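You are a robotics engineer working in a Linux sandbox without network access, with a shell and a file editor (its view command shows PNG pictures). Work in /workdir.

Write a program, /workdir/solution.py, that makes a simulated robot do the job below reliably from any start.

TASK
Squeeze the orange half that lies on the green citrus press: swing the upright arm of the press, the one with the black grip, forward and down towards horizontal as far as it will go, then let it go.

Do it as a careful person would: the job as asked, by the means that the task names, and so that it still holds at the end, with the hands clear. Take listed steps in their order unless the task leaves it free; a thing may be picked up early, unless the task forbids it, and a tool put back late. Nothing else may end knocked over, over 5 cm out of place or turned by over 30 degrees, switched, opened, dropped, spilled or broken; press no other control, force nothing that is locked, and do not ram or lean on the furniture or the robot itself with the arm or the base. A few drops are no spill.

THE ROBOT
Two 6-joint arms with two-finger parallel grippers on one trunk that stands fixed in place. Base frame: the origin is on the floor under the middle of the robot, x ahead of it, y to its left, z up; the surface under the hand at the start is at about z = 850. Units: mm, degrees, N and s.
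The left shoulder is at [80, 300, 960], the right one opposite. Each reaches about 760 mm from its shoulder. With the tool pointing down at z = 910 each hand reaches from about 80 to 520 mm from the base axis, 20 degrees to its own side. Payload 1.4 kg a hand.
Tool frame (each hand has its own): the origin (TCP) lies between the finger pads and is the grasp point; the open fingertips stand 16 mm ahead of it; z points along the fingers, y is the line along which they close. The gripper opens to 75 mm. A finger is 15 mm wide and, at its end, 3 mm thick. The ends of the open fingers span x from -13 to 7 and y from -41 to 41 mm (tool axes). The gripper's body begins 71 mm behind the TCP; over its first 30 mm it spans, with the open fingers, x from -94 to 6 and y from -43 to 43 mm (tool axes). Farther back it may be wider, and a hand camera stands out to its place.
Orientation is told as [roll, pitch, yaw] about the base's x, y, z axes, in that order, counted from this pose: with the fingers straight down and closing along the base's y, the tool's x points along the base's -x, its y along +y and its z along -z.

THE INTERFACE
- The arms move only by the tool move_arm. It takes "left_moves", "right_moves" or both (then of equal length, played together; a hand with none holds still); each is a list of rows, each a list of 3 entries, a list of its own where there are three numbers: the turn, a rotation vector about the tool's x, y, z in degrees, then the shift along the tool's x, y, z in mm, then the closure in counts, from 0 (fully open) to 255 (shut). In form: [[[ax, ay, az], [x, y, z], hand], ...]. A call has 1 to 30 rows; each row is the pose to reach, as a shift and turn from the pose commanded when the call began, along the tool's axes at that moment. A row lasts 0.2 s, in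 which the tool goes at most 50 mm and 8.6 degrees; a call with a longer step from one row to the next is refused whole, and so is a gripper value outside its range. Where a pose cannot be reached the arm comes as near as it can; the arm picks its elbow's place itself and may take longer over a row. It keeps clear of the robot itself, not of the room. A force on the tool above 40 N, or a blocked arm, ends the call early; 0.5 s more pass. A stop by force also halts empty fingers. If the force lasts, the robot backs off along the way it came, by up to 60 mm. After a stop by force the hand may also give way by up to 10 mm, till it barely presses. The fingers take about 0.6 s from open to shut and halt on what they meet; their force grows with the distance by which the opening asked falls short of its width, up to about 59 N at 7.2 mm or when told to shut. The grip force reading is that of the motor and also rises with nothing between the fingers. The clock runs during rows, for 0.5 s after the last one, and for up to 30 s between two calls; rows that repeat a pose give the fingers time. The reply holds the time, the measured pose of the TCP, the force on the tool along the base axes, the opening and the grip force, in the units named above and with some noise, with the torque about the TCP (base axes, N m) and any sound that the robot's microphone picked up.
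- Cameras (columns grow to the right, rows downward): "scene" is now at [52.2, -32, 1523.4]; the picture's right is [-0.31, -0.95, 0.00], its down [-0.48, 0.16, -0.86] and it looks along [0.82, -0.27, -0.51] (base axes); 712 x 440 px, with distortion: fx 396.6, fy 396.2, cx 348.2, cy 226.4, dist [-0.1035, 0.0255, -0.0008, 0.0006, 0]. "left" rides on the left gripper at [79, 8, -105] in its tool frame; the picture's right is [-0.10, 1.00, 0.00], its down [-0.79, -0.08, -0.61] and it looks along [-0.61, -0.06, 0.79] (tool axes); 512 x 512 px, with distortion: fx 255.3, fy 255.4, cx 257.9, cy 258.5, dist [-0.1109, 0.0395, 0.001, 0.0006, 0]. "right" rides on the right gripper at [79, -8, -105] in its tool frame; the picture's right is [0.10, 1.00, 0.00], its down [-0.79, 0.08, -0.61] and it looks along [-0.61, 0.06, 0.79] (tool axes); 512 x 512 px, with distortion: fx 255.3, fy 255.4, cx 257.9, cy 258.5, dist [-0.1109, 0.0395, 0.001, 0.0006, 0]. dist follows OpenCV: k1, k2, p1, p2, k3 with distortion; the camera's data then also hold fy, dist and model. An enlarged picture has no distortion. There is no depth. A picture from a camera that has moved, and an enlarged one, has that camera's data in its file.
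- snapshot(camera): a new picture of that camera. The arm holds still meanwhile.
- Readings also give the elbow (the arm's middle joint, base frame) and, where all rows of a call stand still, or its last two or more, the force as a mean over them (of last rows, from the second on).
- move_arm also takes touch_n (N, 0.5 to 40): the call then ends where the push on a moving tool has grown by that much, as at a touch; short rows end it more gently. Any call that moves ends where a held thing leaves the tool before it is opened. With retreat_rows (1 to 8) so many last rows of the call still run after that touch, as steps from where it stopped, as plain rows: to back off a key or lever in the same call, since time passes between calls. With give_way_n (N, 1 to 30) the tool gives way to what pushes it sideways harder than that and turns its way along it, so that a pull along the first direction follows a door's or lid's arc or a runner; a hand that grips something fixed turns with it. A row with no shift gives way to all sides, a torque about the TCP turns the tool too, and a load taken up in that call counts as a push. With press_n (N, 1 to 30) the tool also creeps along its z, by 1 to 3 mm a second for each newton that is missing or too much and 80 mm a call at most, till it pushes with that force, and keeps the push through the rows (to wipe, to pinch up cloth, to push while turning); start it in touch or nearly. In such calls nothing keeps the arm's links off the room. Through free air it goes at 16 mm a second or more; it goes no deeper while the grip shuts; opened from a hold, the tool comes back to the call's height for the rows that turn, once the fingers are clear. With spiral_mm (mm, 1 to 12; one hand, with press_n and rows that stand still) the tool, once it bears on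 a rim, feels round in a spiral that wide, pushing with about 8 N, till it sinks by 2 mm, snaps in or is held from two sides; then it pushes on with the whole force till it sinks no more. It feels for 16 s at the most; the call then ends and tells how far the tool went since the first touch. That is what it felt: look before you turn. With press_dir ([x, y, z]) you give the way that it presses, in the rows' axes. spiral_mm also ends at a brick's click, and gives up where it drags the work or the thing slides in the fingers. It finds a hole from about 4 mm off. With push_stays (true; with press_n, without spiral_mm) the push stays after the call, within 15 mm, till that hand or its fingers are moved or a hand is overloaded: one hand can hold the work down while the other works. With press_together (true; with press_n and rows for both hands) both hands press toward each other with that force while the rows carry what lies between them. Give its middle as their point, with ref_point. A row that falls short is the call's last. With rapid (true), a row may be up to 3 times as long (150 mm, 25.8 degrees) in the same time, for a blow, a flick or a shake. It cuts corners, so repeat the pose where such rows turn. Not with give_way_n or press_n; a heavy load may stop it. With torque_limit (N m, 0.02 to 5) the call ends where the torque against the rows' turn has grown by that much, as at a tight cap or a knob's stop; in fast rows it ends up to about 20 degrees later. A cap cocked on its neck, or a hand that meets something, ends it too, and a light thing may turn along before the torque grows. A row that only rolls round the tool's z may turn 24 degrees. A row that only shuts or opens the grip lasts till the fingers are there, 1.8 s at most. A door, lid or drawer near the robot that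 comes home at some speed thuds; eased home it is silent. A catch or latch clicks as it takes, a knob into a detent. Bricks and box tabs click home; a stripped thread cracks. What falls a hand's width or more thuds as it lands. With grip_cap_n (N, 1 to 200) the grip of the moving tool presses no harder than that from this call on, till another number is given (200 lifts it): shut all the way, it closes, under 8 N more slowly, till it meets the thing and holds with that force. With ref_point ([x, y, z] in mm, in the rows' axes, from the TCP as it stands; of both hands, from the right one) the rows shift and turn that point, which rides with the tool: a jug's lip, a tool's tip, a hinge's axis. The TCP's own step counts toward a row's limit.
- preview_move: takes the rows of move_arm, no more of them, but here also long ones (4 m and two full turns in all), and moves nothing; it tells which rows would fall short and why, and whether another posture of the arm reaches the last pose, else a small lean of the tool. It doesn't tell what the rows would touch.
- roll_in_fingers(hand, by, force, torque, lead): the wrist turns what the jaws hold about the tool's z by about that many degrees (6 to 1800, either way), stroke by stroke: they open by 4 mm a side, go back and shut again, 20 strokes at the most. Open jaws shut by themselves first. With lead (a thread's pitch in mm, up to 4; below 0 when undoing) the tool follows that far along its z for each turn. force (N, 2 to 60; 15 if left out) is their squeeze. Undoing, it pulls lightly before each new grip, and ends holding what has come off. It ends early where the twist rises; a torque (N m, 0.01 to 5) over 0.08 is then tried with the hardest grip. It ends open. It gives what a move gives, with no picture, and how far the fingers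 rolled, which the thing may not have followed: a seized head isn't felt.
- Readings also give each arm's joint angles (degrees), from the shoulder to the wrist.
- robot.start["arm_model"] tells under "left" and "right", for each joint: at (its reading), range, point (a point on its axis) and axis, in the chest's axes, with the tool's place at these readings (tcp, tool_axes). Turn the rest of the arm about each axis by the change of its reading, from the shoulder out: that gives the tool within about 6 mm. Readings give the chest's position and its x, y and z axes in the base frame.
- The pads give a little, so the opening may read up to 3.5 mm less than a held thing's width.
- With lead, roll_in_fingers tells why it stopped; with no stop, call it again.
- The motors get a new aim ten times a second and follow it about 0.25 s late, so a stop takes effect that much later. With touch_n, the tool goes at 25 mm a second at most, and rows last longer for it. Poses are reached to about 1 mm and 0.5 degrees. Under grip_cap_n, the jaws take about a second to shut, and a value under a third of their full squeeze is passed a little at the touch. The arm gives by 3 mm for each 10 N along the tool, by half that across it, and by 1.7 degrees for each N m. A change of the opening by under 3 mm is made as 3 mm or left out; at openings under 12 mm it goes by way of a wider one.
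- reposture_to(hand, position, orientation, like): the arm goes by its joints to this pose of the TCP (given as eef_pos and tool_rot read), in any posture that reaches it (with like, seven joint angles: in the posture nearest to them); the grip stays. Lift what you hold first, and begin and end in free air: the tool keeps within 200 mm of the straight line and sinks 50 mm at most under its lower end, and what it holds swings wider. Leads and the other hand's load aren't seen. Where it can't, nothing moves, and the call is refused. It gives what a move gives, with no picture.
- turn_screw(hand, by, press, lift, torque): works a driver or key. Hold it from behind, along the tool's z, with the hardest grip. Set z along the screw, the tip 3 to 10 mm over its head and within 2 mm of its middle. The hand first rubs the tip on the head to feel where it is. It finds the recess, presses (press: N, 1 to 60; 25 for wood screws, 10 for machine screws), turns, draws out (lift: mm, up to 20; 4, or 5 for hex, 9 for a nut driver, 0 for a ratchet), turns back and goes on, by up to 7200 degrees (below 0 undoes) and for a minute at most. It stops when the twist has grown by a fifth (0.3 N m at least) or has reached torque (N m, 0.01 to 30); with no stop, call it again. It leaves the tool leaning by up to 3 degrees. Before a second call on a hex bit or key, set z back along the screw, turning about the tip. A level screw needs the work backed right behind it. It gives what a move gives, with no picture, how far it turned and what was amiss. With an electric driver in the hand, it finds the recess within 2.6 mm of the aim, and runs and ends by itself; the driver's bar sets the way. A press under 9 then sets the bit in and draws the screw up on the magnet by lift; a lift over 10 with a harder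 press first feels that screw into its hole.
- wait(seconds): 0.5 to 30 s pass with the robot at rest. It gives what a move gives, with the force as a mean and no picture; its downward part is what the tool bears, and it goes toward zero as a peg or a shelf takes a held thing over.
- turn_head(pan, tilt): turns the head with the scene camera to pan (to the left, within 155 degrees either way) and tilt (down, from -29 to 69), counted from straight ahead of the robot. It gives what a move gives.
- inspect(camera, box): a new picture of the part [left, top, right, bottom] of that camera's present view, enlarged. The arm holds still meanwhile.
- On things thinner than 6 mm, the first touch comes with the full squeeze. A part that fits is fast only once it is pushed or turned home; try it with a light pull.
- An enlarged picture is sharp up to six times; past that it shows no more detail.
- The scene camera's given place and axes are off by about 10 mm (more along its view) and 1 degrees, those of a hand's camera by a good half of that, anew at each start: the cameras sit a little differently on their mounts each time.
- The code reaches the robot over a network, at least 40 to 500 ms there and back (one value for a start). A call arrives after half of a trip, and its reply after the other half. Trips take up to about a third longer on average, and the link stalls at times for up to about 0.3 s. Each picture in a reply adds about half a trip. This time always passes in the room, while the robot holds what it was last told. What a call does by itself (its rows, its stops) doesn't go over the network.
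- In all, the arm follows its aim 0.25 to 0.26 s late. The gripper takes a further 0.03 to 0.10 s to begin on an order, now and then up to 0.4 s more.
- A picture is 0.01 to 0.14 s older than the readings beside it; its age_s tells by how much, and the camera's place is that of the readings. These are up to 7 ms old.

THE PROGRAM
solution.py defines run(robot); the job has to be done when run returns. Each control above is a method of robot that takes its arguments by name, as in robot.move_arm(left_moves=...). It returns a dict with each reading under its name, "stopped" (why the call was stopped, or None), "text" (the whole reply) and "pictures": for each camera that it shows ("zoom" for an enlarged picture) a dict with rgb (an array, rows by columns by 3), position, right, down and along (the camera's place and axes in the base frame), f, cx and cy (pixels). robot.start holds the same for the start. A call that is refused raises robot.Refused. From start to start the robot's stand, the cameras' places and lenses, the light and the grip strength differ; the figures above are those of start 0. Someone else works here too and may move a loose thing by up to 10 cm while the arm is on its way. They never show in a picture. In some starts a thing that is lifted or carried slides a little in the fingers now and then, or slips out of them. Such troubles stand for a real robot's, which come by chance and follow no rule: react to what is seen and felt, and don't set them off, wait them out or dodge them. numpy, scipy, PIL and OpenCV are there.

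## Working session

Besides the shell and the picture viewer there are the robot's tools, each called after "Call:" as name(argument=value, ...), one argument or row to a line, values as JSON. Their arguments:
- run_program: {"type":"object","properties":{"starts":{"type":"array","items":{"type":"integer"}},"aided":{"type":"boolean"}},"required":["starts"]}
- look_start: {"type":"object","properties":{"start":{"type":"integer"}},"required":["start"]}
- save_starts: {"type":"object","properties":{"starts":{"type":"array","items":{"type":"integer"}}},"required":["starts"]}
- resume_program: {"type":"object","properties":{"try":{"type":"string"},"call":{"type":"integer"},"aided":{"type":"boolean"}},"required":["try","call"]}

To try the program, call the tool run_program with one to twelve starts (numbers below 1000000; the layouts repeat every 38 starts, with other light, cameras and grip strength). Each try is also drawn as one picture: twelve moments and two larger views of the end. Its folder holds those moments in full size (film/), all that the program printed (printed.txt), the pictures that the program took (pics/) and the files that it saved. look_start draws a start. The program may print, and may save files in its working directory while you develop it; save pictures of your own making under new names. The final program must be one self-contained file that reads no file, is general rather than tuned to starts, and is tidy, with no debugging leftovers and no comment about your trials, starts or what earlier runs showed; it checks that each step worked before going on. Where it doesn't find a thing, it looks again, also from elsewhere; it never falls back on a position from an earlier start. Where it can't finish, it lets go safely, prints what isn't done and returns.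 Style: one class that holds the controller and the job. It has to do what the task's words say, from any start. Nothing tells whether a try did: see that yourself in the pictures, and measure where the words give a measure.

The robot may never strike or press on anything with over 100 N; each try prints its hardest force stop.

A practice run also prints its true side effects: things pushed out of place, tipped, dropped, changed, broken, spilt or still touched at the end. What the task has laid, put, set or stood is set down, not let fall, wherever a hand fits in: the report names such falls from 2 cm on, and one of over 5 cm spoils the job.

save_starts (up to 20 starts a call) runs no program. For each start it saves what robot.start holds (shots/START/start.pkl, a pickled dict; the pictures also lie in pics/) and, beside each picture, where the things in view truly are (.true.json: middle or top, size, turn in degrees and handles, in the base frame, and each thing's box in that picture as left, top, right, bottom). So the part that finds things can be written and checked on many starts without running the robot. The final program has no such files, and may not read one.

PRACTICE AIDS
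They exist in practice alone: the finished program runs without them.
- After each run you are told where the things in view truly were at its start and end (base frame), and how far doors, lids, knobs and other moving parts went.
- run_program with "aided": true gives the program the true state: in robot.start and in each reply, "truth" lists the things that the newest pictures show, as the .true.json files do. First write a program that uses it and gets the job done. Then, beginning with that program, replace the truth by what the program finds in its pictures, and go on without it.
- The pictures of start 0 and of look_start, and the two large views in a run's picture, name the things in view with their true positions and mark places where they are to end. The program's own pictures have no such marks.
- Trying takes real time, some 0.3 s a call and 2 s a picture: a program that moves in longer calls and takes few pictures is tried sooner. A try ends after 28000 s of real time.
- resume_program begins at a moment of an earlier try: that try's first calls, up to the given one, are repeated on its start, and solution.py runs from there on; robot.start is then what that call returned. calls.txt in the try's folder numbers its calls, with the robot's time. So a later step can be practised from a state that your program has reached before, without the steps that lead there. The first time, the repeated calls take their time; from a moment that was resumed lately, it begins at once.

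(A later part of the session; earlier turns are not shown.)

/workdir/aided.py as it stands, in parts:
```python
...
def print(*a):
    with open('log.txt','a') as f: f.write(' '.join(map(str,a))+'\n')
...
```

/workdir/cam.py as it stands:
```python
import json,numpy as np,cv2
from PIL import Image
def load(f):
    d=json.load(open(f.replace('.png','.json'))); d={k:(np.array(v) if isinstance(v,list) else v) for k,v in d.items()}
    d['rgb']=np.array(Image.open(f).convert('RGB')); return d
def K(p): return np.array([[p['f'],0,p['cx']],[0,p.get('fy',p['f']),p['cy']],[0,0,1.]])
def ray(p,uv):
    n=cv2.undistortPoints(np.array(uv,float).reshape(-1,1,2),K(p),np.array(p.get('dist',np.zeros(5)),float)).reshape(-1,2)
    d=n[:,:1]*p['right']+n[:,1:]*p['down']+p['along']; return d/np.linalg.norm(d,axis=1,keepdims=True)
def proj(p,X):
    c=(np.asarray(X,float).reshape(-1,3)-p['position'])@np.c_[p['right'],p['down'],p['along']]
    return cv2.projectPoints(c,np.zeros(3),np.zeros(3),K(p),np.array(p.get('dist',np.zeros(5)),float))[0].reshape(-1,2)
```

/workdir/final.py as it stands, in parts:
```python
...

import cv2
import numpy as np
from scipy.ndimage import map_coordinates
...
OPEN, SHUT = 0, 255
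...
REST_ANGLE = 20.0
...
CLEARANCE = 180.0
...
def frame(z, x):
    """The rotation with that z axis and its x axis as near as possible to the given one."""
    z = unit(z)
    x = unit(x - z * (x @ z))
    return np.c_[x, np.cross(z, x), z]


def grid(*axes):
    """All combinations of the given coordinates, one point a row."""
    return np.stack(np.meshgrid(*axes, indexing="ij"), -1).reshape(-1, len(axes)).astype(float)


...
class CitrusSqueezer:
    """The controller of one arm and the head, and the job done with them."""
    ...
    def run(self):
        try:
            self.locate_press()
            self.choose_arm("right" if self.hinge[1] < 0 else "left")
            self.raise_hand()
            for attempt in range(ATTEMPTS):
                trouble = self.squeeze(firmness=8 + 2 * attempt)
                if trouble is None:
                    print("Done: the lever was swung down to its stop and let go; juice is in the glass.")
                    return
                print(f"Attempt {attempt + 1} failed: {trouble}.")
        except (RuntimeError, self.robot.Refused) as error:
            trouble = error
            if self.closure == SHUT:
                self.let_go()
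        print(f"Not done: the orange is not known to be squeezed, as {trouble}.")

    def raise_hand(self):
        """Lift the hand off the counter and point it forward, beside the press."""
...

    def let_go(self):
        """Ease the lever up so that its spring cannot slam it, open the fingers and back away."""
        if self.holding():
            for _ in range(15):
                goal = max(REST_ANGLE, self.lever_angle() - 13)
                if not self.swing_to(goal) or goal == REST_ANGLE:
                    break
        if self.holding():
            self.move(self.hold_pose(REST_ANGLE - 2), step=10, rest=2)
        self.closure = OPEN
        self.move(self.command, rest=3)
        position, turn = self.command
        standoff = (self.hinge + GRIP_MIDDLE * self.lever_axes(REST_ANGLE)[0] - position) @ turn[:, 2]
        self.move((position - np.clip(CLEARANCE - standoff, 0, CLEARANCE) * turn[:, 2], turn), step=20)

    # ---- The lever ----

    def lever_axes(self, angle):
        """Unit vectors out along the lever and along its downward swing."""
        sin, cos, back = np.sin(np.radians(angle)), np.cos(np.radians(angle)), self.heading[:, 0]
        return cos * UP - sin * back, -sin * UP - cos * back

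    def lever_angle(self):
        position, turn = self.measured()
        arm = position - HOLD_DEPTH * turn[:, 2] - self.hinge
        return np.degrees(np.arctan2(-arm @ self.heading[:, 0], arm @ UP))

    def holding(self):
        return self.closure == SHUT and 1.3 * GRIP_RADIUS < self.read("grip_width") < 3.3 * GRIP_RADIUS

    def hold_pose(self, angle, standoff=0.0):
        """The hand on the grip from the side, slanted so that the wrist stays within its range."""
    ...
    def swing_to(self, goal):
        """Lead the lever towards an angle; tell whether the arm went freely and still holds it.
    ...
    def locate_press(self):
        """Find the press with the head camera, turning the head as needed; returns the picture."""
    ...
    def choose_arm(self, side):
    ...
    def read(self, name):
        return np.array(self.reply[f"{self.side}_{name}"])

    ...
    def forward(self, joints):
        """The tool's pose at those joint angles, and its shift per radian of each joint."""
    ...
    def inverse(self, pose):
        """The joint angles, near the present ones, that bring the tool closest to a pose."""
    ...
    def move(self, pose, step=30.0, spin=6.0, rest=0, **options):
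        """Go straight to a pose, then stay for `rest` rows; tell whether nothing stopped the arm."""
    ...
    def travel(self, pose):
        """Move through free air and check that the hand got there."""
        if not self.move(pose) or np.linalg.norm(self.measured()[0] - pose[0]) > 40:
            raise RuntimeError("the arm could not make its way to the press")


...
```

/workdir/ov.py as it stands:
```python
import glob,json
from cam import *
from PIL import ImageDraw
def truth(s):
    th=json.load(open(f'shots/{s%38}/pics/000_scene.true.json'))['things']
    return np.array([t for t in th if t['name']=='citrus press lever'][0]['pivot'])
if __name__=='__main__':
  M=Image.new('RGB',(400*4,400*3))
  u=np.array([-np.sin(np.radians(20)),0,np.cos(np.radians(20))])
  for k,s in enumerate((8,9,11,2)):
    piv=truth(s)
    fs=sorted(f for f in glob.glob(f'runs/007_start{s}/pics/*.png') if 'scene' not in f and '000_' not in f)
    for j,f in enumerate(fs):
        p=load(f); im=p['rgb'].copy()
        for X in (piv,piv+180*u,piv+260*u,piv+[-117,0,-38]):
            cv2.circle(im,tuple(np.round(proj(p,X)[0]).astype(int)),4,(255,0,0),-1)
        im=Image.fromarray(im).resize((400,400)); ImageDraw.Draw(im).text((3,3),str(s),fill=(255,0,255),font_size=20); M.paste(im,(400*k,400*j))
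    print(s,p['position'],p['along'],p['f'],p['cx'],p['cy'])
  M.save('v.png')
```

```bash
cd /workdir && for s in 100 101; do echo == $s; cat runs/008_start$s/log.txt; done; for s in 102 103; do echo == $s; grep -v swing runs/008_start$s/log.txt; done
```

```text
== 100
 fit press_edges [ 642.  -47. 1075.] [ 1.  -0.   0.5] [0.64 0.84 0.94 0.94]
 fit press_edges [ 642.  -47. 1076.] [ 1.  -0.1  0.4] [0.63 0.84 0.94 0.94]
 fit press_edges [ 643.  -47. 1075.] [ 1.  -0.   0.5] [0.65 0.84 0.95 0.94]
 fit grip_edges [ 584.  -56. 1266.] [0.2 0.2 0.6] [0.97 0.98 0.95]
grip True [ 659.  -56. 1059.] in tool [ 23. -17. 105.]
 fit grip_edges [ 582.  -55. 1269.] [0.6 0.7 0.8] [0.91 0.98 0.92]
grip True [ 657.  -55. 1062.] in tool [-2.  3. 47.]
 fit grip_edges [ 581.  -58. 1271.] [0.4 0.7 0.5] [0.99 0.99 0.92]
grip True [ 657.  -58. 1064.] in tool [ -1.  -1. -13.]
shut True 25.4 20.118561905836163
swing True goal=30.1 a=29.2 push=1.0 Ft=8.0 Fu=1.2 Fy=2.5 w=25.4 du=-1 dy=1 lead=4
swing True goal=39.2 a=38.6 push=1.5 Ft=7.1 Fu=0.5 Fy=1.5 w=25.7 du=-1 dy=1 lead=7
swing True goal=48.6 a=48.3 push=1.6 Ft=6.1 Fu=0.4 Fy=0.9 w=25.7 du=0 dy=2 lead=10
swing True goal=58.3 a=58.7 push=1.4 Ft=5.7 Fu=-1.0 Fy=0.3 w=25.7 du=1 dy=3 lead=12
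swing True goal=68.7 a=69.0 push=1.3 Ft=3.4 Fu=0.1 Fy=-0.8 w=25.4 du=3 dy=4 lead=12
swing True goal=79.0 a=79.1 push=1.2 Ft=4.9 Fu=0.2 Fy=-0.8 w=25.4 du=4 dy=3 lead=13
swing True goal=84.1 a=83.8 push=1.3 Ft=5.6 Fu=1.3 Fy=-1.1 w=25.7 du=4 dy=3 lead=14
  move None ['heard: thud']
swing True goal=88.8 a=88.7 push=1.4 Ft=5.7 Fu=1.6 Fy=-1.8 w=25.4 du=5 dy=3 lead=14
swing True goal=93.7 a=90.1 push=2.9 Ft=9.7 Fu=3.3 Fy=-2.3 w=28.1 du=3 dy=3 lead=27
swing True goal=95.1 a=90.2 push=5.1 Ft=12.2 Fu=4.3 Fy=-3.1 w=29.4 du=2 dy=4 lead=45
swing True goal=95.2 a=90.5 push=7.1 Ft=14.3 Fu=4.7 Fy=-3.5 w=29.7 du=1 dy=3 lead=64
swing True goal=77.5 a=79.0 push=0.7 Ft=0.5 Fu=3.4 Fy=-0.8 w=25.4 du=1 dy=4 lead=8
swing True goal=66.0 a=67.4 push=0.1 Ft=-0.2 Fu=2.5 Fy=1.4 w=25.1 du=0 dy=4 lead=4
swing True goal=54.4 a=55.6 push=0.0 Ft=-1.6 Fu=2.1 Fy=1.5 w=25.1 du=-1 dy=5 lead=6
swing True goal=42.6 a=43.7 push=0.0 Ft=-2.6 Fu=2.6 Fy=0.5 w=24.8 du=-2 dy=5 lead=7
swing True goal=30.7 a=32.2 push=0.0 Ft=-3.6 Fu=2.2 Fy=0.6 w=24.8 du=-2 dy=5 lead=8
swing True goal=20.0 a=20.9 push=0.0 Ft=-5.2 Fu=2.0 Fy=0.3 w=24.8 du=-2 dy=5 lead=7
 fit press_edges [ 643.  -47. 1075.] [ 1.  -0.   0.5] [0.64 0.84 0.94 0.94]
juice True 66.9
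== 101
 fit press_edges [ 697.   40. 1071.] [ 0.1  0.  -0. ] [0.69 0.85 0.93 0.97]
 fit press_edges [ 697.   40. 1071.] [ 0.1 -0.   0.2] [0.69 0.84 0.93 0.97]
 fit press_edges [ 697.   41. 1070.] [0.2 0.1 0.4] [0.7  0.84 0.93 0.97]
 fit grip_edges [ 591.   32. 1295.] [ 0.1 -0.7  0.4] [0.98 0.99 0.99]
grip True [ 666.   33. 1089.] in tool [-27. -21. 104.]
 fit grip_edges [ 594.   36. 1296.] [ 0.2 -0.1  0.4] [0.99 0.99 1.  ]
grip True [ 669.   37. 1090.] in tool [ 1.  6. 46.]
 fit grip_edges [ 596.   38. 1295.] [ 0.2 -0.8  0.5] [1. 1. 1.]
grip True [ 672.   39. 1088.] in tool [  4.   0. -11.]
shut True 25.9 19.90432319612183
swing True goal=29.9 a=27.0 push=2.9 Ft=13.8 Fu=0.4 Fy=-4.5 w=25.9 du=-1 dy=-0 lead=11
swing True goal=37.0 a=34.8 push=4.9 Ft=11.1 Fu=-0.3 Fy=-3.5 w=25.9 du=-1 dy=-2 lead=23
swing True goal=44.8 a=42.9 push=6.2 Ft=11.7 Fu=-1.4 Fy=-2.8 w=25.9 du=-1 dy=-2 lead=37
swing True goal=52.9 a=51.4 push=7.0 Ft=11.5 Fu=-2.0 Fy=-1.6 w=26.2 du=0 dy=-2 lead=52
swing True goal=61.4 a=59.7 push=7.9 Ft=10.1 Fu=-1.3 Fy=-0.6 w=26.2 du=1 dy=-2 lead=66
swing True goal=69.7 a=68.0 push=8.7 Ft=11.0 Fu=-0.5 Fy=1.6 w=26.2 du=1 dy=-2 lead=79
swing True goal=78.0 a=76.2 push=9.4 Ft=11.3 Fu=1.5 Fy=3.3 w=26.6 du=2 dy=-1 lead=90
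swing True goal=81.2 a=79.7 push=10.0 Ft=12.0 Fu=2.8 Fy=3.6 w=26.6 du=2 dy=-1 lead=97
swing True goal=84.7 a=83.0 push=10.6 Ft=12.7 Fu=4.4 Fy=4.3 w=26.6 du=2 dy=-1 lead=104
swing True goal=88.0 a=86.8 push=11.1 Ft=13.3 Fu=5.5 Fy=4.7 w=26.6 du=3 dy=-1 lead=110
  move None ['heard: thud']
swing True goal=91.8 a=90.8 push=11.5 Ft=14.3 Fu=7.0 Fy=6.8 w=26.6 du=3 dy=-2 lead=113
swing True goal=95.8 a=93.3 push=12.5 Ft=17.7 Fu=5.8 Fy=6.3 w=27.6 du=3 dy=-2 lead=120
swing True goal=98.3 a=93.6 push=14.4 Ft=21.1 Fu=6.5 Fy=6.5 w=30.1 du=1 dy=-2 lead=136
swing True goal=98.6 a=93.9 push=16.3 Ft=22.0 Fu=6.5 Fy=6.8 w=30.4 du=1 dy=-2 lead=154
swing True goal=98.9 a=94.5 push=18.1 Ft=24.3 Fu=8.8 Fy=8.0 w=30.4 du=2 dy=-1 lead=170
swing True goal=81.5 a=82.2 push=11.2 Ft=10.9 Fu=1.3 Fy=2.0 w=26.2 du=1 dy=-4 lead=108
swing True goal=69.2 a=70.4 push=10.7 Ft=9.7 Fu=0.8 Fy=0.8 w=25.9 du=-0 dy=-5 lead=95
swing True goal=57.4 a=58.7 push=10.0 Ft=7.3 Fu=1.6 Fy=1.1 w=25.9 du=-2 dy=-6 lead=78
swing True goal=45.7 a=47.2 push=8.9 Ft=4.9 Fu=0.6 Fy=1.0 w=25.5 du=-2 dy=-6 lead=58
swing True goal=34.2 a=35.4 push=7.8 Ft=0.6 Fu=-0.4 Fy=2.0 w=25.5 du=-2 dy=-6 lead=39
swing True goal=22.4 a=23.4 push=6.7 Ft=-1.5 Fu=-2.0 Fy=1.7 w=25.5 du=-2 dy=-6 lead=28
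swing True goal=20.0 a=20.8 push=5.7 Ft=-3.9 Fu=-2.7 Fy=2.0 w=25.5 du=-2 dy=-6 lead=24
  move None ['left hand out of reach, approached as far as the arm can: row 1 (row 1: the arm is stretched; short by 0.0 mm and 6.0 degrees)']
 fit press_edges [ 697.   41. 1071.] [0.1 0.1 0.4] [0.69 0.84 0.92 0.97]
juice True 83.0
== 102
 fit press_edges [ 629.  -21. 1076.] [0.3 0.3 0.5] [0.67 0.84 0.89 0.99]
 fit press_edges [ 628.  -21. 1076.] [0.3 0.3 0.5] [0.66 0.84 0.89 0.99]
 fit press_edges [ 629.  -21. 1076.] [0.4 0.3 0.5] [0.67 0.84 0.89 0.99]
 fit grip_edges [ 574.   -8. 1273.] [-0.2  0.   0.4] [0.94 0.96 0.91]
grip True [ 649.   -7. 1067.] in tool [ 21. -12. 129.]
 fit grip_edges [ 570.   -9. 1274.] [1.6 2.2 1.1] [0.9  0.96 0.81]
grip True [ 645.   -9. 1067.] in tool [-1.  3. 42.]
 fit grip_edges [ 573.  -12. 1278.] [0.8 1.1 0.8] [0.98 0.97 0.86]
grip True [ 648.  -12. 1071.] in tool [ -1.  -5. -10.]
shut True 25.1 20.312186539927566
  move None ['heard: thud']
 fit press_edges [ 628.  -21. 1077.] [0.3 0.2 0.6] [0.67 0.84 0.88 0.99]
juice True 71.1
== 103
 fit press_edges [ 691.  -72. 1079.] [ 0.3  0.3 -0.2] [0.64 0.78 0.85 0.95]
 fit press_edges [ 690.  -72. 1079.] [ 0.3  0.3 -0.2] [0.64 0.77 0.85 0.95]
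 fit press_edges [ 690.  -72. 1079.] [ 0.3  0.3 -0.2] [0.65 0.78 0.85 0.95]
 fit grip_edges [ 593.  -69. 1278.] [ 0.2 -0.1 -0.2] [0.96 0.98 0.9 ]
grip True [ 669.  -69. 1072.] in tool [  1.  18. 101.]
 fit grip_edges [ 596.  -72. 1279.] [1.1 0.7 0.6] [0.98 0.94 0.9 ]
grip True [ 671.  -72. 1072.] in tool [ 0. -2. 45.]
 fit grip_edges [ 599.  -74. 1282.] [-0.3  0.6 -0.4] [0.98 0.9  0.9 ]
grip True [ 674.  -74. 1075.] in tool [-1. -4. -9.]
shut True 26.8 20.08309322669767
  move None ['heard: thud']
 fit press_edges [ 690.  -71. 1079.] [ 0.3  0.3 -0.1] [0.65 0.77 0.85 0.94]
juice True 77.1
```

View /workdir/runs/008_start101/film.png

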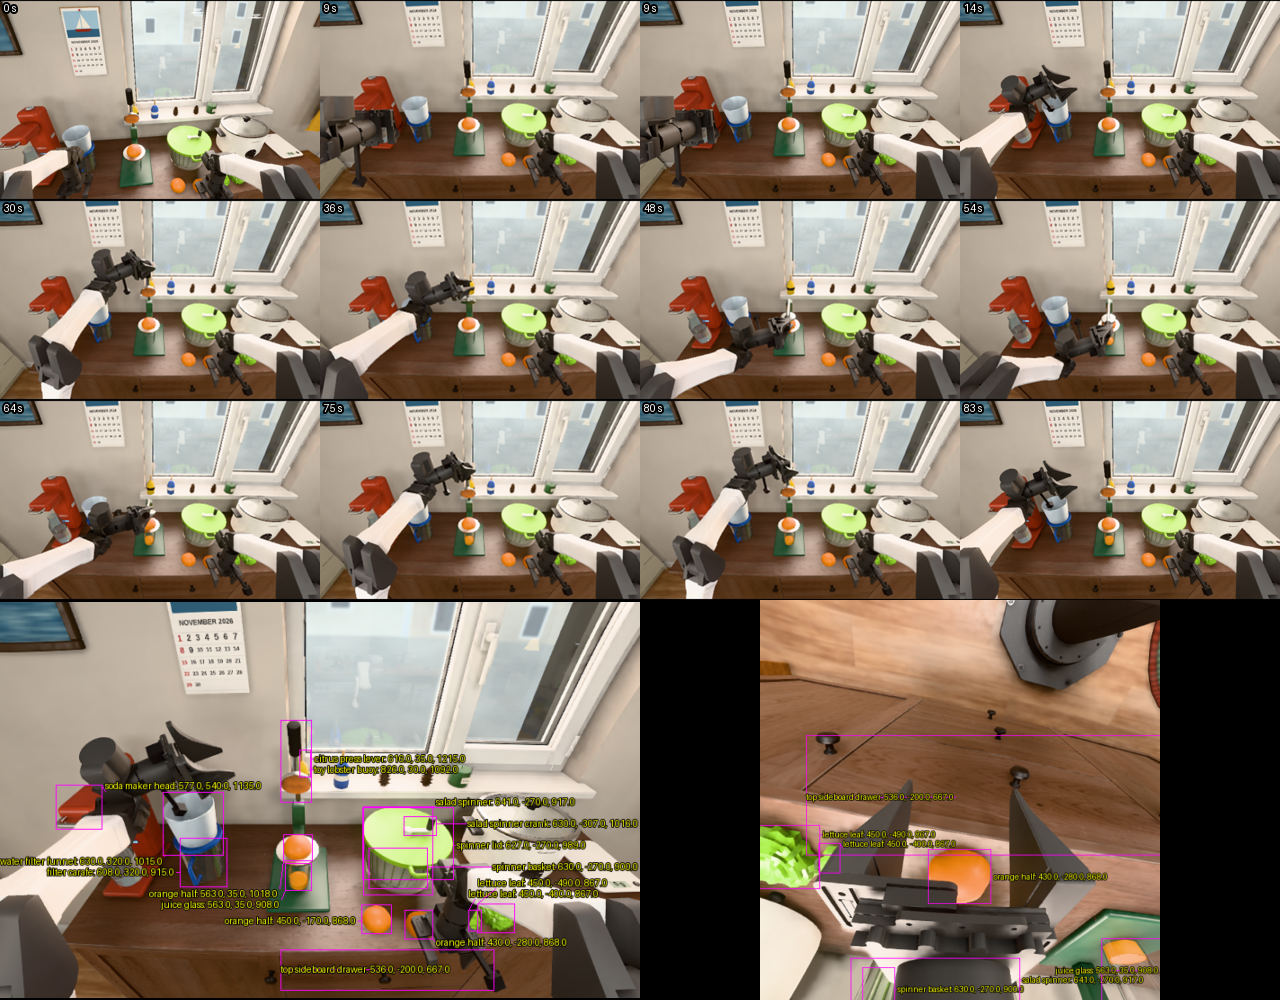

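```bash
cd /workdir; for d in runs/007_*; do echo -n "$d: "; grep -E "^down" $d/log.txt | grep -E "thud" | head -1 | cut -c1-150; done; for d in runs/008_*; do echo -n "$d: "; grep -A1 thud $d/log.txt | tail -1; done; cat opt2.py | head -70; grep -rh "STOP" runs/00[3-6]*/*.txt | head
```

```text
runs/007_start11: down c=9.3 a=86.4 true=[88.6] f=13.9 Ft=14.3 Fu=-1.3 Fy=-0.0 w=27.4 du=-1 dy=-1 drot=[ 1.  1. -3.] lead=135 ['heard: thud']
runs/007_start12: down c=9.2 a=89.5 true=[88.6] f=7.5 Ft=9.1 Fu=1.3 Fy=-1.8 w=26.6 du=2 dy=0 drot=[-0. -1.  0.] lead=69 ['heard: thud']
runs/007_start13: down c=9.9 a=90.1 true=[88.5] f=6.6 Ft=8.1 Fu=4.3 Fy=4.4 w=26.6 du=5 dy=0 drot=[ 0. -1. -1.] lead=66 ['heard: thud']
runs/007_start15: down c=9.3 a=88.1 true=[88.2] f=10.4 Ft=11.0 Fu=2.4 Fy=-3.4 w=27.9 du=-0 dy=-4 drot=[ 0.  0. -1.] lead=99 ['heard: thud']
runs/007_start2: down c=10.3 a=85.8 true=[87.8] f=12.3 Ft=13.7 Fu=1.3 Fy=-1.9 w=26.4 du=2 dy=-0 drot=[ 1. -0. -3.] lead=133 ['heard: thud']
runs/007_start3: down c=9.3 a=89.0 true=[88.9] f=10.2 Ft=11.8 Fu=2.1 Fy=-3.0 w=27.4 du=2 dy=-2 drot=[ 0. -0. -1.] lead=98 ['heard: thud']
runs/007_start5: down c=9.9 a=88.4 true=[89.0] f=8.7 Ft=11.0 Fu=3.0 Fy=2.1 w=26.2 du=5 dy=-1 drot=[-0. -1.  2.] lead=93 ['heard: thud']
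runs/007_start7: down c=9.2 a=89.9 true=[89.1] f=12.3 Ft=15.0 Fu=5.0 Fy=-7.0 w=27.9 du=2 dy=-6 drot=[ 1. -1.  0.] lead=118 ['heard: thud']
runs/007_start8: down c=8.9 a=93.8 true=[88.8] f=8.2 Ft=11.5 Fu=7.5 Fy=-10.0 w=30.5 du=5 dy=-0 drot=[ 1. -0.  2.] lead=73 ['heard: thud']
runs/007_start9: down c=9.8 a=91.8 true=[89.0] f=6.0 Ft=10.2 Fu=4.9 Fy=6.1 w=29.3 du=6 dy=3 drot=[-0. -2. -4.] lead=60 ['heard: thud']
runs/008_start100: swing True goal=88.8 a=88.7 push=1.4 Ft=5.7 Fu=1.6 Fy=-1.8 w=25.4 du=5 dy=3 lead=14
runs/008_start101: swing True goal=91.8 a=90.8 push=11.5 Ft=14.3 Fu=7.0 Fy=6.8 w=26.6 du=3 dy=-2 lead=113
runs/008_start102: swing True goal=89.6 a=89.2 push=4.1 Ft=6.8 Fu=2.9 Fy=-1.9 w=25.5 du=3 dy=4 lead=42
runs/008_start103: swing True goal=91.4 a=90.3 push=12.7 Ft=15.2 Fu=5.8 Fy=-5.7 w=27.7 du=2 dy=-3 lead=114
from kin import *
import sys
np.set_printoptions(precision=0,suppress=True,linewidth=200)
def frame(th):
    a=np.radians(20+th); u=np.array([-np.sin(a),0,np.cos(a)]); t=np.array([-np.cos(a),0,-np.sin(a)]); return u,t,np.array([0,1,0.])
for piv in ([630,-65,1074],[680,-65,1074],[680,-35,1074],[630,-15,1074]):
 for th in (0,35,74):
  print('piv',piv,'th',th)
  AZ=(50,60,70,80,90,100)
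  print('    '+' '.join('%6d'%a for a in AZ))
  for el in (-10,0,10,20,30):
    row=[]
    for az in AZ:
            u,t,w=frame(th); p=np.array(piv)+225*u
            h=-np.cos(np.radians(az))*t+np.sin(np.radians(az))*w
            z=np.cos(np.radians(el))*h-np.sin(np.radians(el))*u
            y=np.cross(u,z); y/=np.linalg.norm(y); x=np.cross(y,z)
            q,e,m=RA.ik(p+5*z,np.c_[x,y,z],[20,50,80,-30,90,0])
            row.append('   .%2d'%m if e<1 else ' (%3d)'%e)
    print('%3d '%el+' '.join(row), q)
STOP time_s: 57.5
STOP time_s: 57.3
STOP time_s: 84.0
```

```bash
cd /workdir && grep -rh -i "short" runs/*/log.txt runs/*/printed.txt | cut -c1-300 | sort | uniq -c | head -20; tail -9 runs/008_start101/calls.txt | cut -c1-260; tail -7 runs/008_start103/calls.txt | cut -c1-200; python3 - <<'E'
import pickle,types
from final import *
np.set_printoptions(precision=0,suppress=True,linewidth=200)
st=pickle.load(open('shots/0/start.pkl','rb'))
J=CitrusSqueezer(types.SimpleNamespace(start=dict(st))); J.choose_arm('left'); J.heading=np.eye(3)
for h in ([680,35,1074.],[672,39,1088.],[700,25,1090.]):
    J.hinge=np.array(h)
    for a in (18,20,25):
        J.reply['left_joint angles']=[-10,40,0,40,20,60,30]
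        P=J.hold_pose(a); q=J.inverse(P); print(h,a,q,np.linalg.norm(J.forward(q)[0]-P[0]).round(1))
E
```

```text
      1   move None ['left hand out of reach, approached as far as the arm can: row 1 (row 1: the arm is stretched; short by 0.0 mm and 6.0 degrees)']
      1 SHORT ["left hand out of reach, approached as far as the arm can: row 1 (row 1: the arm can't take that pose from this posture; short by 0.0 mm and 3.0 degrees)"]
      1 dict_keys(['stopped', 'text', 'right hand would fall short', 'truth', 'pictures'])
      1 left hand out of reach, approached as far as the arm can: row 1 (row 1: the arm is stretched; short by 0.0 mm and 4.0 degrees)
      1 right hand would fall short: row 1 (row 1: joint 4 at its end (1 is at the shoulder); short by 150.0 mm and 0.0 degrees; no clear posture reaches the last pose from here)
33 67.0 s move_arm
34 69.5 s move_arm
35 72.1 s move_arm
36 74.6 s move_arm
37 76.4 s move_arm
38 78.3 s move_arm
39 80.3 s move_arm
40 83.0 s move_arm
41 83.3 s snapshot
33 65.9 s move_arm
34 68.4 s move_arm
35 70.7 s move_arm
36 72.8 s move_arm
37 74.6 s move_arm
38 77.1 s move_arm
39 77.3 s snapshot
[680, 35, 1074.0] 18 [15. 38. 42. -7. 45. -4.] 0.0
[680, 35, 1074.0] 20 [ 16.  34.  50. -12.  45.  -4.] 0.0
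[680, 35, 1074.0] 25 [ 16.  28.  60. -17.  43.  -9.] 0.0
[672, 39, 1088.0] 18 [15. 37. 40. -4. 44. -4.] 0.0
[672, 39, 1088.0] 20 [ 15.  33.  48. -10.  44.  -4.] 0.0
[672, 39, 1088.0] 25 [ 16.  27.  59. -15.  43.  -9.] 0.0
[700, 25, 1090.0] 18 [16. 52. 14.  6. 46. -3.] 6.9
[700, 25, 1090.0] 20 [16. 52. 14.  6. 45. -5.] 1.1
[700, 25, 1090.0] 25 [16. 38. 42. -7. 44. -9.] 0.0
```

```bash
cd /workdir && python3 - <<'E'
import pickle,types
from final import *
np.set_printoptions(precision=0,suppress=True,linewidth=200)
st=pickle.load(open('shots/0/start.pkl','rb'))
J=CitrusSqueezer(types.SimpleNamespace(start=dict(st))); J.choose_arm('right'); J.heading=np.eye(3)
J.reply['right_joint angles']=[10,40,0,60,-20,50,30]
def hp(h,az,el,so=0,a=20):
    out,sw=J.lever_axes(a); az,el=np.radians([az,el])
    z=np.cos(el)*(np.sin(az)*np.array([0,1,0])-np.cos(az)*sw)-np.sin(el)*out
    return np.array(h)+220*out+(10-so)*z,frame(z,-out)
lo,hi=J.chain['range'].T
for az in (60,55,50,45,40):
  for el in (-10,-3,5):
    for d in range(0,150,4):
        P=hp([680+d*.85,-35+d*.2,1074+d*.5],az,el); q=J.inverse(P)
        if np.linalg.norm(J.forward(q)[0]-P[0])>.5: break
    m=[]
    for h in ([680,-65,1074],[630,-65,1074],[640,-95,1074]):
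        for so in (0,180):
            q=J.inverse(hp(h,az,el,so)); m.append(min((q-lo).min(),(hi-q).min()))
    print(az,el,'reach spare',d,'joint margins',np.array(m))
E
```

```text
60 -10 reach spare 40 joint margins [39. 10. 40.  5. 37.  0.]
60 -3 reach spare 28 joint margins [39. 21. 41. 20. 37. 16.]
60 5 reach spare 8 joint margins [37. 20. 43. 19. 38. 15.]
55 -10 reach spare 48 joint margins [45. 15. 46. 12. 43.  4.]
55 -3 reach spare 36 joint margins [45. 27. 47. 26. 43. 22.]
55 5 reach spare 20 joint margins [46. 27. 49. 26. 44. 21.]
50 -10 reach spare 56 joint margins [51. 18. 49. 17. 47. 11.]
50 -3 reach spare 44 joint margins [52. 34. 53. 34. 49. 29.]
50 5 reach spare 28 joint margins [52. 35. 55. 34. 51. 29.]
45 -10 reach spare 64 joint margins [52. 21. 48. 22. 47. 16.]
45 -3 reach spare 52 joint margins [58. 42. 60. 42. 56. 37.]
45 5 reach spare 36 joint margins [56. 43. 62. 43. 57. 37.]
40 -10 reach spare 68 joint margins [51. 23. 48. 25. 46. 21.]
40 -3 reach spare 60 joint margins [64. 44. 61. 46. 61. 44.]
40 5 reach spare 40 joint margins [60. 53. 68. 53. 64. 46.]
```

```bash
cd /workdir && python3 - <<'E'
s=open('final.py').read()
a=s.index('    def let_go'); b=s.index('    # ---- The lever')
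s=s[:a]+'''    def ease_up(self):
        """Guide the lever back to rest, so that its spring cannot slam it there."""
        for _ in range(15):
            if not self.holding():
                return
            goal = max(REST_ANGLE, self.lever_angle() - 13)
            if self.swing_to(goal) and goal == REST_ANGLE:
                self.move(self.hold_pose(REST_ANGLE - 2), step=10, rest=2)
                return

    def let_go(self):
        """Release the lever gently and back the open hand away from it."""
        self.ease_up()
        self.closure = OPEN
        if not any(self.move(self.command, rest=3) and self.read("grip_width") > 60 for _ in range(3)):
            raise RuntimeError("the fingers do not open")
        position, turn = self.command
        standoff = (self.hold_pose(REST_ANGLE)[0] - position) @ turn[:, 2]
        self.travel((position - np.clip(CLEARANCE - standoff, 0, CLEARANCE) * turn[:, 2], turn))

'''+s[b:]
s=s.replace('''        except (RuntimeError, self.robot.Refused) as error:
            trouble = error
            if self.closure == SHUT:
                self.let_go()
        print(f"Not done: the orange is not known to be squeezed, as {trouble}.")
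''','''        except (RuntimeError, self.robot.Refused) as error:
            trouble = error
            if self.closure == SHUT:
                with suppress(RuntimeError, self.robot.Refused):
                    self.let_go()
        print(f"Not done: squeezing the orange was not completed, as {trouble}.")
''')
s=s.replace('import cv2\n','from contextlib import suppress\n\nimport cv2\n')
s=s.replace('if not self.move(pose) or np','if not self.move(pose, step=25) or np').replace('the arm could not make its way to the press','the arm was held up on its way')
open('final.py','w').write(s)
E
cat > tf.py <<'E'
import pickle,types,glob,json,sys
from final import *
from cam import load,proj
from ov import truth
np.set_printoptions(precision=2,suppress=True,linewidth=200)
class R:
    start={}
    def turn_head(s,**k):
        s.n+=1
        if s.n>1: raise KeyError
    def snapshot(s,camera): return {'pictures':{camera:s.p}}
old=CitrusSqueezer.refine
def rf(self,*a,**k):
    r=old(self,*a,**k); self.last=r; return r
CitrusSqueezer.refine=rf
for s in range(0,40,3):
    row=[]
    for blank in (0,1):
        r=R(); r.n=0; p=load(f'shots/{s}/pics/000_scene.png'); h=truth(s)
        if blank:
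            uv=proj(p,h+grid([-230,50],[-100,100],[-224,280])); m=np.zeros(p['rgb'].shape[:2],np.uint8)
            cv2.fillConvexPoly(m,cv2.convexHull(uv.astype(np.int32)),255); p['rgb']=cv2.inpaint(p['rgb'],m,3,cv2.INPAINT_TELEA)
        r.p=p; J=CitrusSqueezer(r)
        try: J.locate_press(); ok=True
        except KeyError: ok=False
        row+=[ok,(J.last[0]-h).round(),J.last[2]]
    print(s,*row)
E
python3 tf.py; cat final.py devlog.py > solution.py
```

```text
0 True [ 4. -0.  0.] [0.4  0.83 0.94 0.98] False [-214. -246.   -1.] [-0.    0.01  0.07  0.68]
3 True [-9. -1. -3.] [0.67 0.85 0.89 0.93] False [-268. -250.   -7.] [0.01 0.16 0.   0.73]
6 True [ 1. 14. -5.] [0.74 0.9  0.98 0.97] False [-186. -166.   -8.] [-0.04  0.13  0.68  0.16]
9 True [4. 9. 9.] [0.54 0.72 0.85 0.74] False [-236. -270.   -5.] [0.   0.13 0.   0.72]
12 True [  6.  -0. -11.] [0.66 0.85 0.95 0.98] False [ 175. -532.    6.] [0.15 0.46 0.01 0.22]
15 True [-4. -5. -1.] [0.47 0.95 0.97 0.99] False [-258. -284.  -15.] [0.   0.16 0.37 0.86]
18 True [-7. 25. -0.] [0.7  0.93 0.87 0.98] False [  87. -253.  -11.] [0.23 0.05 0.49 0.25]
21 True [ 6.  9. 12.] [0.8  0.8  0.99 1.  ] False [ 110. -269.   -7.] [0.24 0.06 0.55 0.12]
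24 True [-4. 27.  2.] [0.73 0.87 0.96 0.99] False [-127. -224.    3.] [0.08 0.32 0.01 0.38]
27 True [ 7. -7.  5.] [0.68 0.81 0.94 0.97] False [-196. -181.    2.] [-0.02  0.23  0.52  0.29]
30 True [16. -2.  2.] [0.59 0.66 0.79 0.85] False [-193. -179.   -1.] [-0.    0.13  0.4   0.4 ]
33 True [-5. -1. -6.] [0.74 0.9  0.98 0.97] False [-192. -160.    3.] [-0.02  0.11  0.56  0.27]
36 True [27.  7.  6.] [0.64 0.8  0.9  0.89] False [-182. -182.    4.] [-0.02  0.18  0.56  0.28]
39 True [1. 1. 6.] [0.69 0.84 0.97 0.98] False [-220.  -97.   -3.] [0.   0.06 0.56 0.26]
```

Call:
run_program(
  starts=[104,105,106,107,108,109,110,111,112,113,114,115],
)

```text
start 104: the program ran to its end; ended at 75 s after 37 calls; force stops 0; side effects: none; picture: runs/009_start104/film.png
truly, at the start (base frame, mm): citrus press lever middle [616.0, 35.0, 1215.0], turned to -0.0 degrees (shut 0.0, open 71.0); orange half middle [430.0, -280.0, 868.0], turned 180.0 degrees; lettuce leaf middle [450.0, -400.0, 867.0], turned 180.0 degrees; orange half middle [450.0, -170.0, 868.0], turned 180.0 degrees; filter carafe middle [608.0, 320.0, 915.0], turned 180.0 degrees; lettuce leaf middle [450.0, -490.0, 867.0], turned -180.0 degrees; water filter funnel middle [630.0, 320.0, 1015.0], turned 180.0 degrees; soda carafe middle [570.0, 540.0, 960.0], turned -180.0 degrees; juice glass middle [563.0, 35.0, 908.0], turned -180.0 degrees; spinner basket middle [630.0, -270.0, 900.0], turned to 0.0 degrees (shut 0.0, open 360.0); top sideboard drawer middle [536.0, -200.0, 667.0], slid to 0.0 (shut 0.0, open 368.0); salad spinner middle [641.0, -270.0, 917.0], turned -90.0 degrees; orange half middle [563.0, 35.0, 1018.0], turned -180.0 degrees; spinner lid middle [627.0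, -270.0, 989.0], turned to -0.0 degrees (shut 0.0, open 100.0); citrus press middle [593.0, 35.0, 957.0], turned -90.0 degrees; salad spinner crank middle [630.0, -307.0, 1016.0], turned to 0.0 degrees (shut 0.0, open 360.0)
truly, at the end (base frame, mm): citrus press lever middle [616.0, 35.0, 1215.0], turned to -0.0 degrees (shut 0.0, open 71.0); orange half middle [430.0, -280.0, 868.0], turned 180.0 degrees; lettuce leaf middle [450.0, -400.0, 867.0], turned 180.0 degrees; orange half middle [450.0, -170.0, 868.0], turned 180.0 degrees; lettuce leaf middle [450.0, -490.0, 867.0], turned -180.0 degrees; orange half middle [563.0, 35.0, 1018.0], turned -180.0 degrees; water filter funnel middle [630.0, 320.0, 1015.0], turned 180.0 degrees; spinner basket middle [630.0, -270.0, 900.0], turned to 0.0 degrees (shut 0.0, open 360.0); top sideboard drawer middle [536.0, -200.0, 667.0], slid to 0.0 (shut 0.0, open 368.0); salad spinner middle [641.0, -270.0, 917.0], turned -90.0 degrees; spinner lid middle [627.0, -270.0, 989.0], turned to -0.0 degrees (shut 0.0, open 100.0); salad spinner crank middle [630.0, -307.0, 1016.0], turned to 0.0 degrees (shut 0.0, open 360.0); toy lobster buoy middle [826.0, 30.0, 1092.0], turned -104.0 degrees; juice glass middle [563.0, 35.0, 908.0], turned -180.0 degrees; citrus press middle [593.0, 35.0, 957.0], turned -90.0 degrees; filter carafe middle [608.0, 320.0, 915.0], turned 180.0 degrees
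truly, parts that move: citrus press lever turns from 0 (shut) to 71 (open) degrees: -0 at the start, -0 to 69.6 on the way, -0 at the end; spinner basket turns from 0 (shut) to 360 (open) degrees: 0 at the start, 0 to 0 on the way, 0 at the end; top sideboard drawer slides from 0 (shut) to 368 (open) mm: 0 at the start, 0 to 0 on the way, 0 at the end; spinner lid turns from 0 (shut) to 100 (open) degrees: -0 at the start, -0 to -0 on the way, -0 at the end; salad spinner crank turns from 0 (shut) to 360 (open) degrees: 0 at the start, 0 to 0 on the way, 0 at the end; soda maker head slides from 0 (shut) to 50 (open) mm: 0.4 at the start, 0.4 to 0.4 on the way, 0.4 at the end; slow cooker heat dial turns from 210 (shut) to 0 (open) degrees: 210 at the start, 210 to 210 on the way, 210 at the end
Done: the lever was swung down to its stop and let go; juice is in the glass.

start 105: the program ran to its end; ended at 73 s after 36 calls; force stops 0; side effects: none; picture: runs/009_start105/film.png
truly, at the start (base frame, mm): citrus press lever middle [566.0, -15.0, 1215.0], turned to -0.0 degrees (shut 0.0, open 71.0); orange half middle [380.0, -330.0, 868.0], turned 180.0 degrees; orange half middle [400.0, -220.0, 868.0], turned 180.0 degrees; lettuce leaf middle [400.0, -450.0, 867.0], turned 180.0 degrees; lettuce leaf middle [400.0, -540.0, 867.0], turned -180.0 degrees; filter carafe middle [558.0, 270.0, 915.0], turned 180.0 degrees; spinner basket middle [580.0, -320.0, 900.0], turned to 0.0 degrees (shut 0.0, open 360.0); salad spinner middle [591.0, -320.0, 917.0], turned -90.0 degrees; top sideboard drawer middle [486.0, -250.0, 667.0], slid to 0.0 (shut 0.0, open 368.0); spinner lid middle [577.0, -320.0, 989.0], turned to -0.0 degrees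 (shut 0.0, open 100.0); soda carafe middle [520.0, 490.0, 960.0], turned -180.0 degrees; water filter funnel middle [580.0, 270.0, 1015.0], turned 180.0 degrees; salad spinner crank middle [580.0, -357.0, 1016.0], turned to 0.0 degrees (shut 0.0, open 360.0); juice glass middle [513.0, -15.0, 908.0], turned -180.0 degrees; orange half middle [513.0, -15.0, 1018.0], turned -180.0 degrees; soda maker head middle [527.0, 490.0, 1135.0], slid to 0.4 (shut 0.0, open 50.0)
truly, at the end (base frame, mm): citrus press lever middle [566.0, -15.0, 1215.0], turned to -0.0 degrees (shut 0.0, open 71.0); filter carafe middle [558.0, 270.0, 915.0], turned 180.0 degrees; orange half middle [513.0, -15.0, 1018.0], turned -180.0 degrees; soda carafe middle [520.0, 490.0, 960.0], turned -180.0 degrees; water filter funnel middle [580.0, 270.0, 1015.0], turned 180.0 degrees; spinner lid middle [577.0, -320.0, 989.0], turned to -0.0 degrees (shut 0.0, open 100.0); salad spinner crank middle [580.0, -357.0, 1016.0], turned to 0.0 degrees (shut 0.0, open 360.0); toy lobster buoy middle [778.0, -148.0, 1092.0], turned -83.0 degrees; toy lobster buoy middle [776.0, -20.0, 1092.0], turned -104.0 degrees; pine cone middle [777.0, -288.0, 1062.0], turned -90.0 degrees; juice glass middle [513.0, -15.0, 908.0], turned -180.0 degrees; citrus press middle [543.0, -15.0, 957.0], turned -90.0 degrees; salad spinner middle [591.0, -320.0, 917.0], turned -90.0 degrees; soda maker head middle [527.0, 490.0, 1135.0], slid to 0.4 (shut 0.0, open 50.0); spinner basket middle [580.0, -320.0, 900.0], turned to 0.0 degrees (shut 0.0, open 360.0); orange half middle [400.0, -220.0, 868.0], turned 180.0 degrees
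truly, parts that move: citrus press lever turns from 0 (shut) to 71 (open) degrees: -0 at the start, -0 to 69.5 on the way, -0 at the end; spinner basket turns from 0 (shut) to 360 (open) degrees: 0 at the start, 0 to 0 on the way, 0 at the end; top sideboard drawer slides from 0 (shut) to 368 (open) mm: 0 at the start, 0 to 0 on the way, 0 at the end; spinner lid turns from 0 (shut) to 100 (open) degrees: -0 at the start, -0 to -0 on the way, -0 at the end; salad spinner crank turns from 0 (shut) to 360 (open) degrees: 0 at the start, 0 to 0 on the way, 0 at the end; soda maker head slides from 0 (shut) to 50 (open) mm: 0.4 at the start, 0.4 to 0.4 on the way, 0.4 at the end; left sideboard door turns from 0 (shut) to 108 (open) degrees: 0 at the start, 0 to 0 on the way, 0 at the end
Done: the lever was swung down to its stop and let go; juice is in the glass.

start 106: the program ran to its end; ended at 76 s after 36 calls; force stops 0; side effects: none; picture: runs/009_start106/film.png
truly, at the start (base frame, mm): citrus press lever middle [616.0, -65.0, 1215.0], turned to -0.0 degrees (shut 0.0, open 71.0); orange half middle [450.0, -270.0, 868.0], turned 180.0 degrees; orange half middle [430.0, -380.0, 868.0], turned 180.0 degrees; lettuce leaf middle [450.0, -500.0, 867.0], turned 180.0 degrees; soda carafe middle [570.0, 440.0, 960.0], turned -180.0 degrees; filter carafe middle [608.0, 220.0, 915.0], turned 180.0 degrees; spinner basket middle [630.0, -370.0, 900.0], turned to 0.0 degrees (shut 0.0, open 360.0); salad spinner middle [641.0, -370.0, 917.0], turned -90.0 degrees; top sideboard drawer middle [536.0, -300.0, 667.0], slid to 0.0 (shut 0.0, open 368.0); spinner lid middle [627.0, -370.0, 989.0], turned to -0.0 degrees (shut 0.0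, open 100.0); water filter funnel middle [630.0, 220.0, 1015.0], turned 180.0 degrees; salad spinner crank middle [630.0, -407.0, 1016.0], turned to 0.0 degrees (shut 0.0, open 360.0); juice glass middle [563.0, -65.0, 908.0], turned -180.0 degrees; orange half middle [563.0, -65.0, 1018.0], turned -180.0 degrees; citrus press middle [593.0, -65.0, 957.0], turned -90.0 degrees; soda maker head middle [577.0, 440.0, 1135.0], slid to 0.4 (shut 0.0, open 50.0)
truly, at the end (base frame, mm): citrus press lever middle [616.0, -65.0, 1215.0], turned to -0.0 degrees (shut 0.0, open 71.0); soda carafe middle [570.0, 440.0, 960.0], turned -180.0 degrees; filter carafe middle [608.0, 220.0, 915.0], turned 180.0 degrees; orange half middle [563.0, -65.0, 1018.0], turned 180.0 degrees; water filter funnel middle [630.0, 220.0, 1015.0], turned 180.0 degrees; spinner lid middle [627.0, -370.0, 989.0], turned to -0.0 degrees (shut 0.0, open 100.0); salad spinner crank middle [630.0, -407.0, 1016.0], turned to 0.0 degrees (shut 0.0, open 360.0); toy lobster buoy middle [828.0, -198.0, 1092.0], turned -83.0 degrees; soda maker head middle [577.0, 440.0, 1135.0], slid to 0.4 (shut 0.0, open 50.0); soda maker middle [620.0, 440.0, 1030.0], turned -90.0 degrees; toy lobster buoy middle [826.0, -70.0, 1092.0], turned -104.0 degrees; pine cone middle [827.0, -338.0, 1062.0], turned -90.0 degrees; juice glass middle [563.0, -65.0, 908.0], turned 180.0 degrees; citrus press middle [593.0, -65.0, 957.0], turned -90.0 degrees; salad spinner middle [641.0, -370.0, 917.0], turned -90.0 degrees; spinner basket middle [630.0, -370.0, 900.0], turned to 0.0 degrees (shut 0.0, open 360.0)
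truly, parts that move: citrus press lever turns from 0 (shut) to 71 (open) degrees: -0 at the start, -0 to 69.6 on the way, -0 at the end; spinner basket turns from 0 (shut) to 360 (open) degrees: 0 at the start, 0 to 0 on the way, 0 at the end; top sideboard drawer slides from 0 (shut) to 368 (open) mm: 0 at the start, 0 to 0 on the way, 0 at the end; spinner lid turns from 0 (shut) to 100 (open) degrees: -0 at the start, -0 to -0 on the way, -0 at the end; salad spinner crank turns from 0 (shut) to 360 (open) degrees: 0 at the start, 0 to 0 on the way, 0 at the end; soda maker head slides from 0 (shut) to 50 (open) mm: 0.4 at the start, 0.4 to 0.4 on the way, 0.4 at the end; left sideboard door turns from 0 (shut) to 108 (open) degrees: 0 at the start, 0 to 0 on the way, 0 at the end
Done: the lever was swung down to its stop and let go; juice is in the glass.

start 107: the program ran to its end; ended at 81 s after 41 calls; force stops 0; side effects: none; picture: runs/009_start107/film.png
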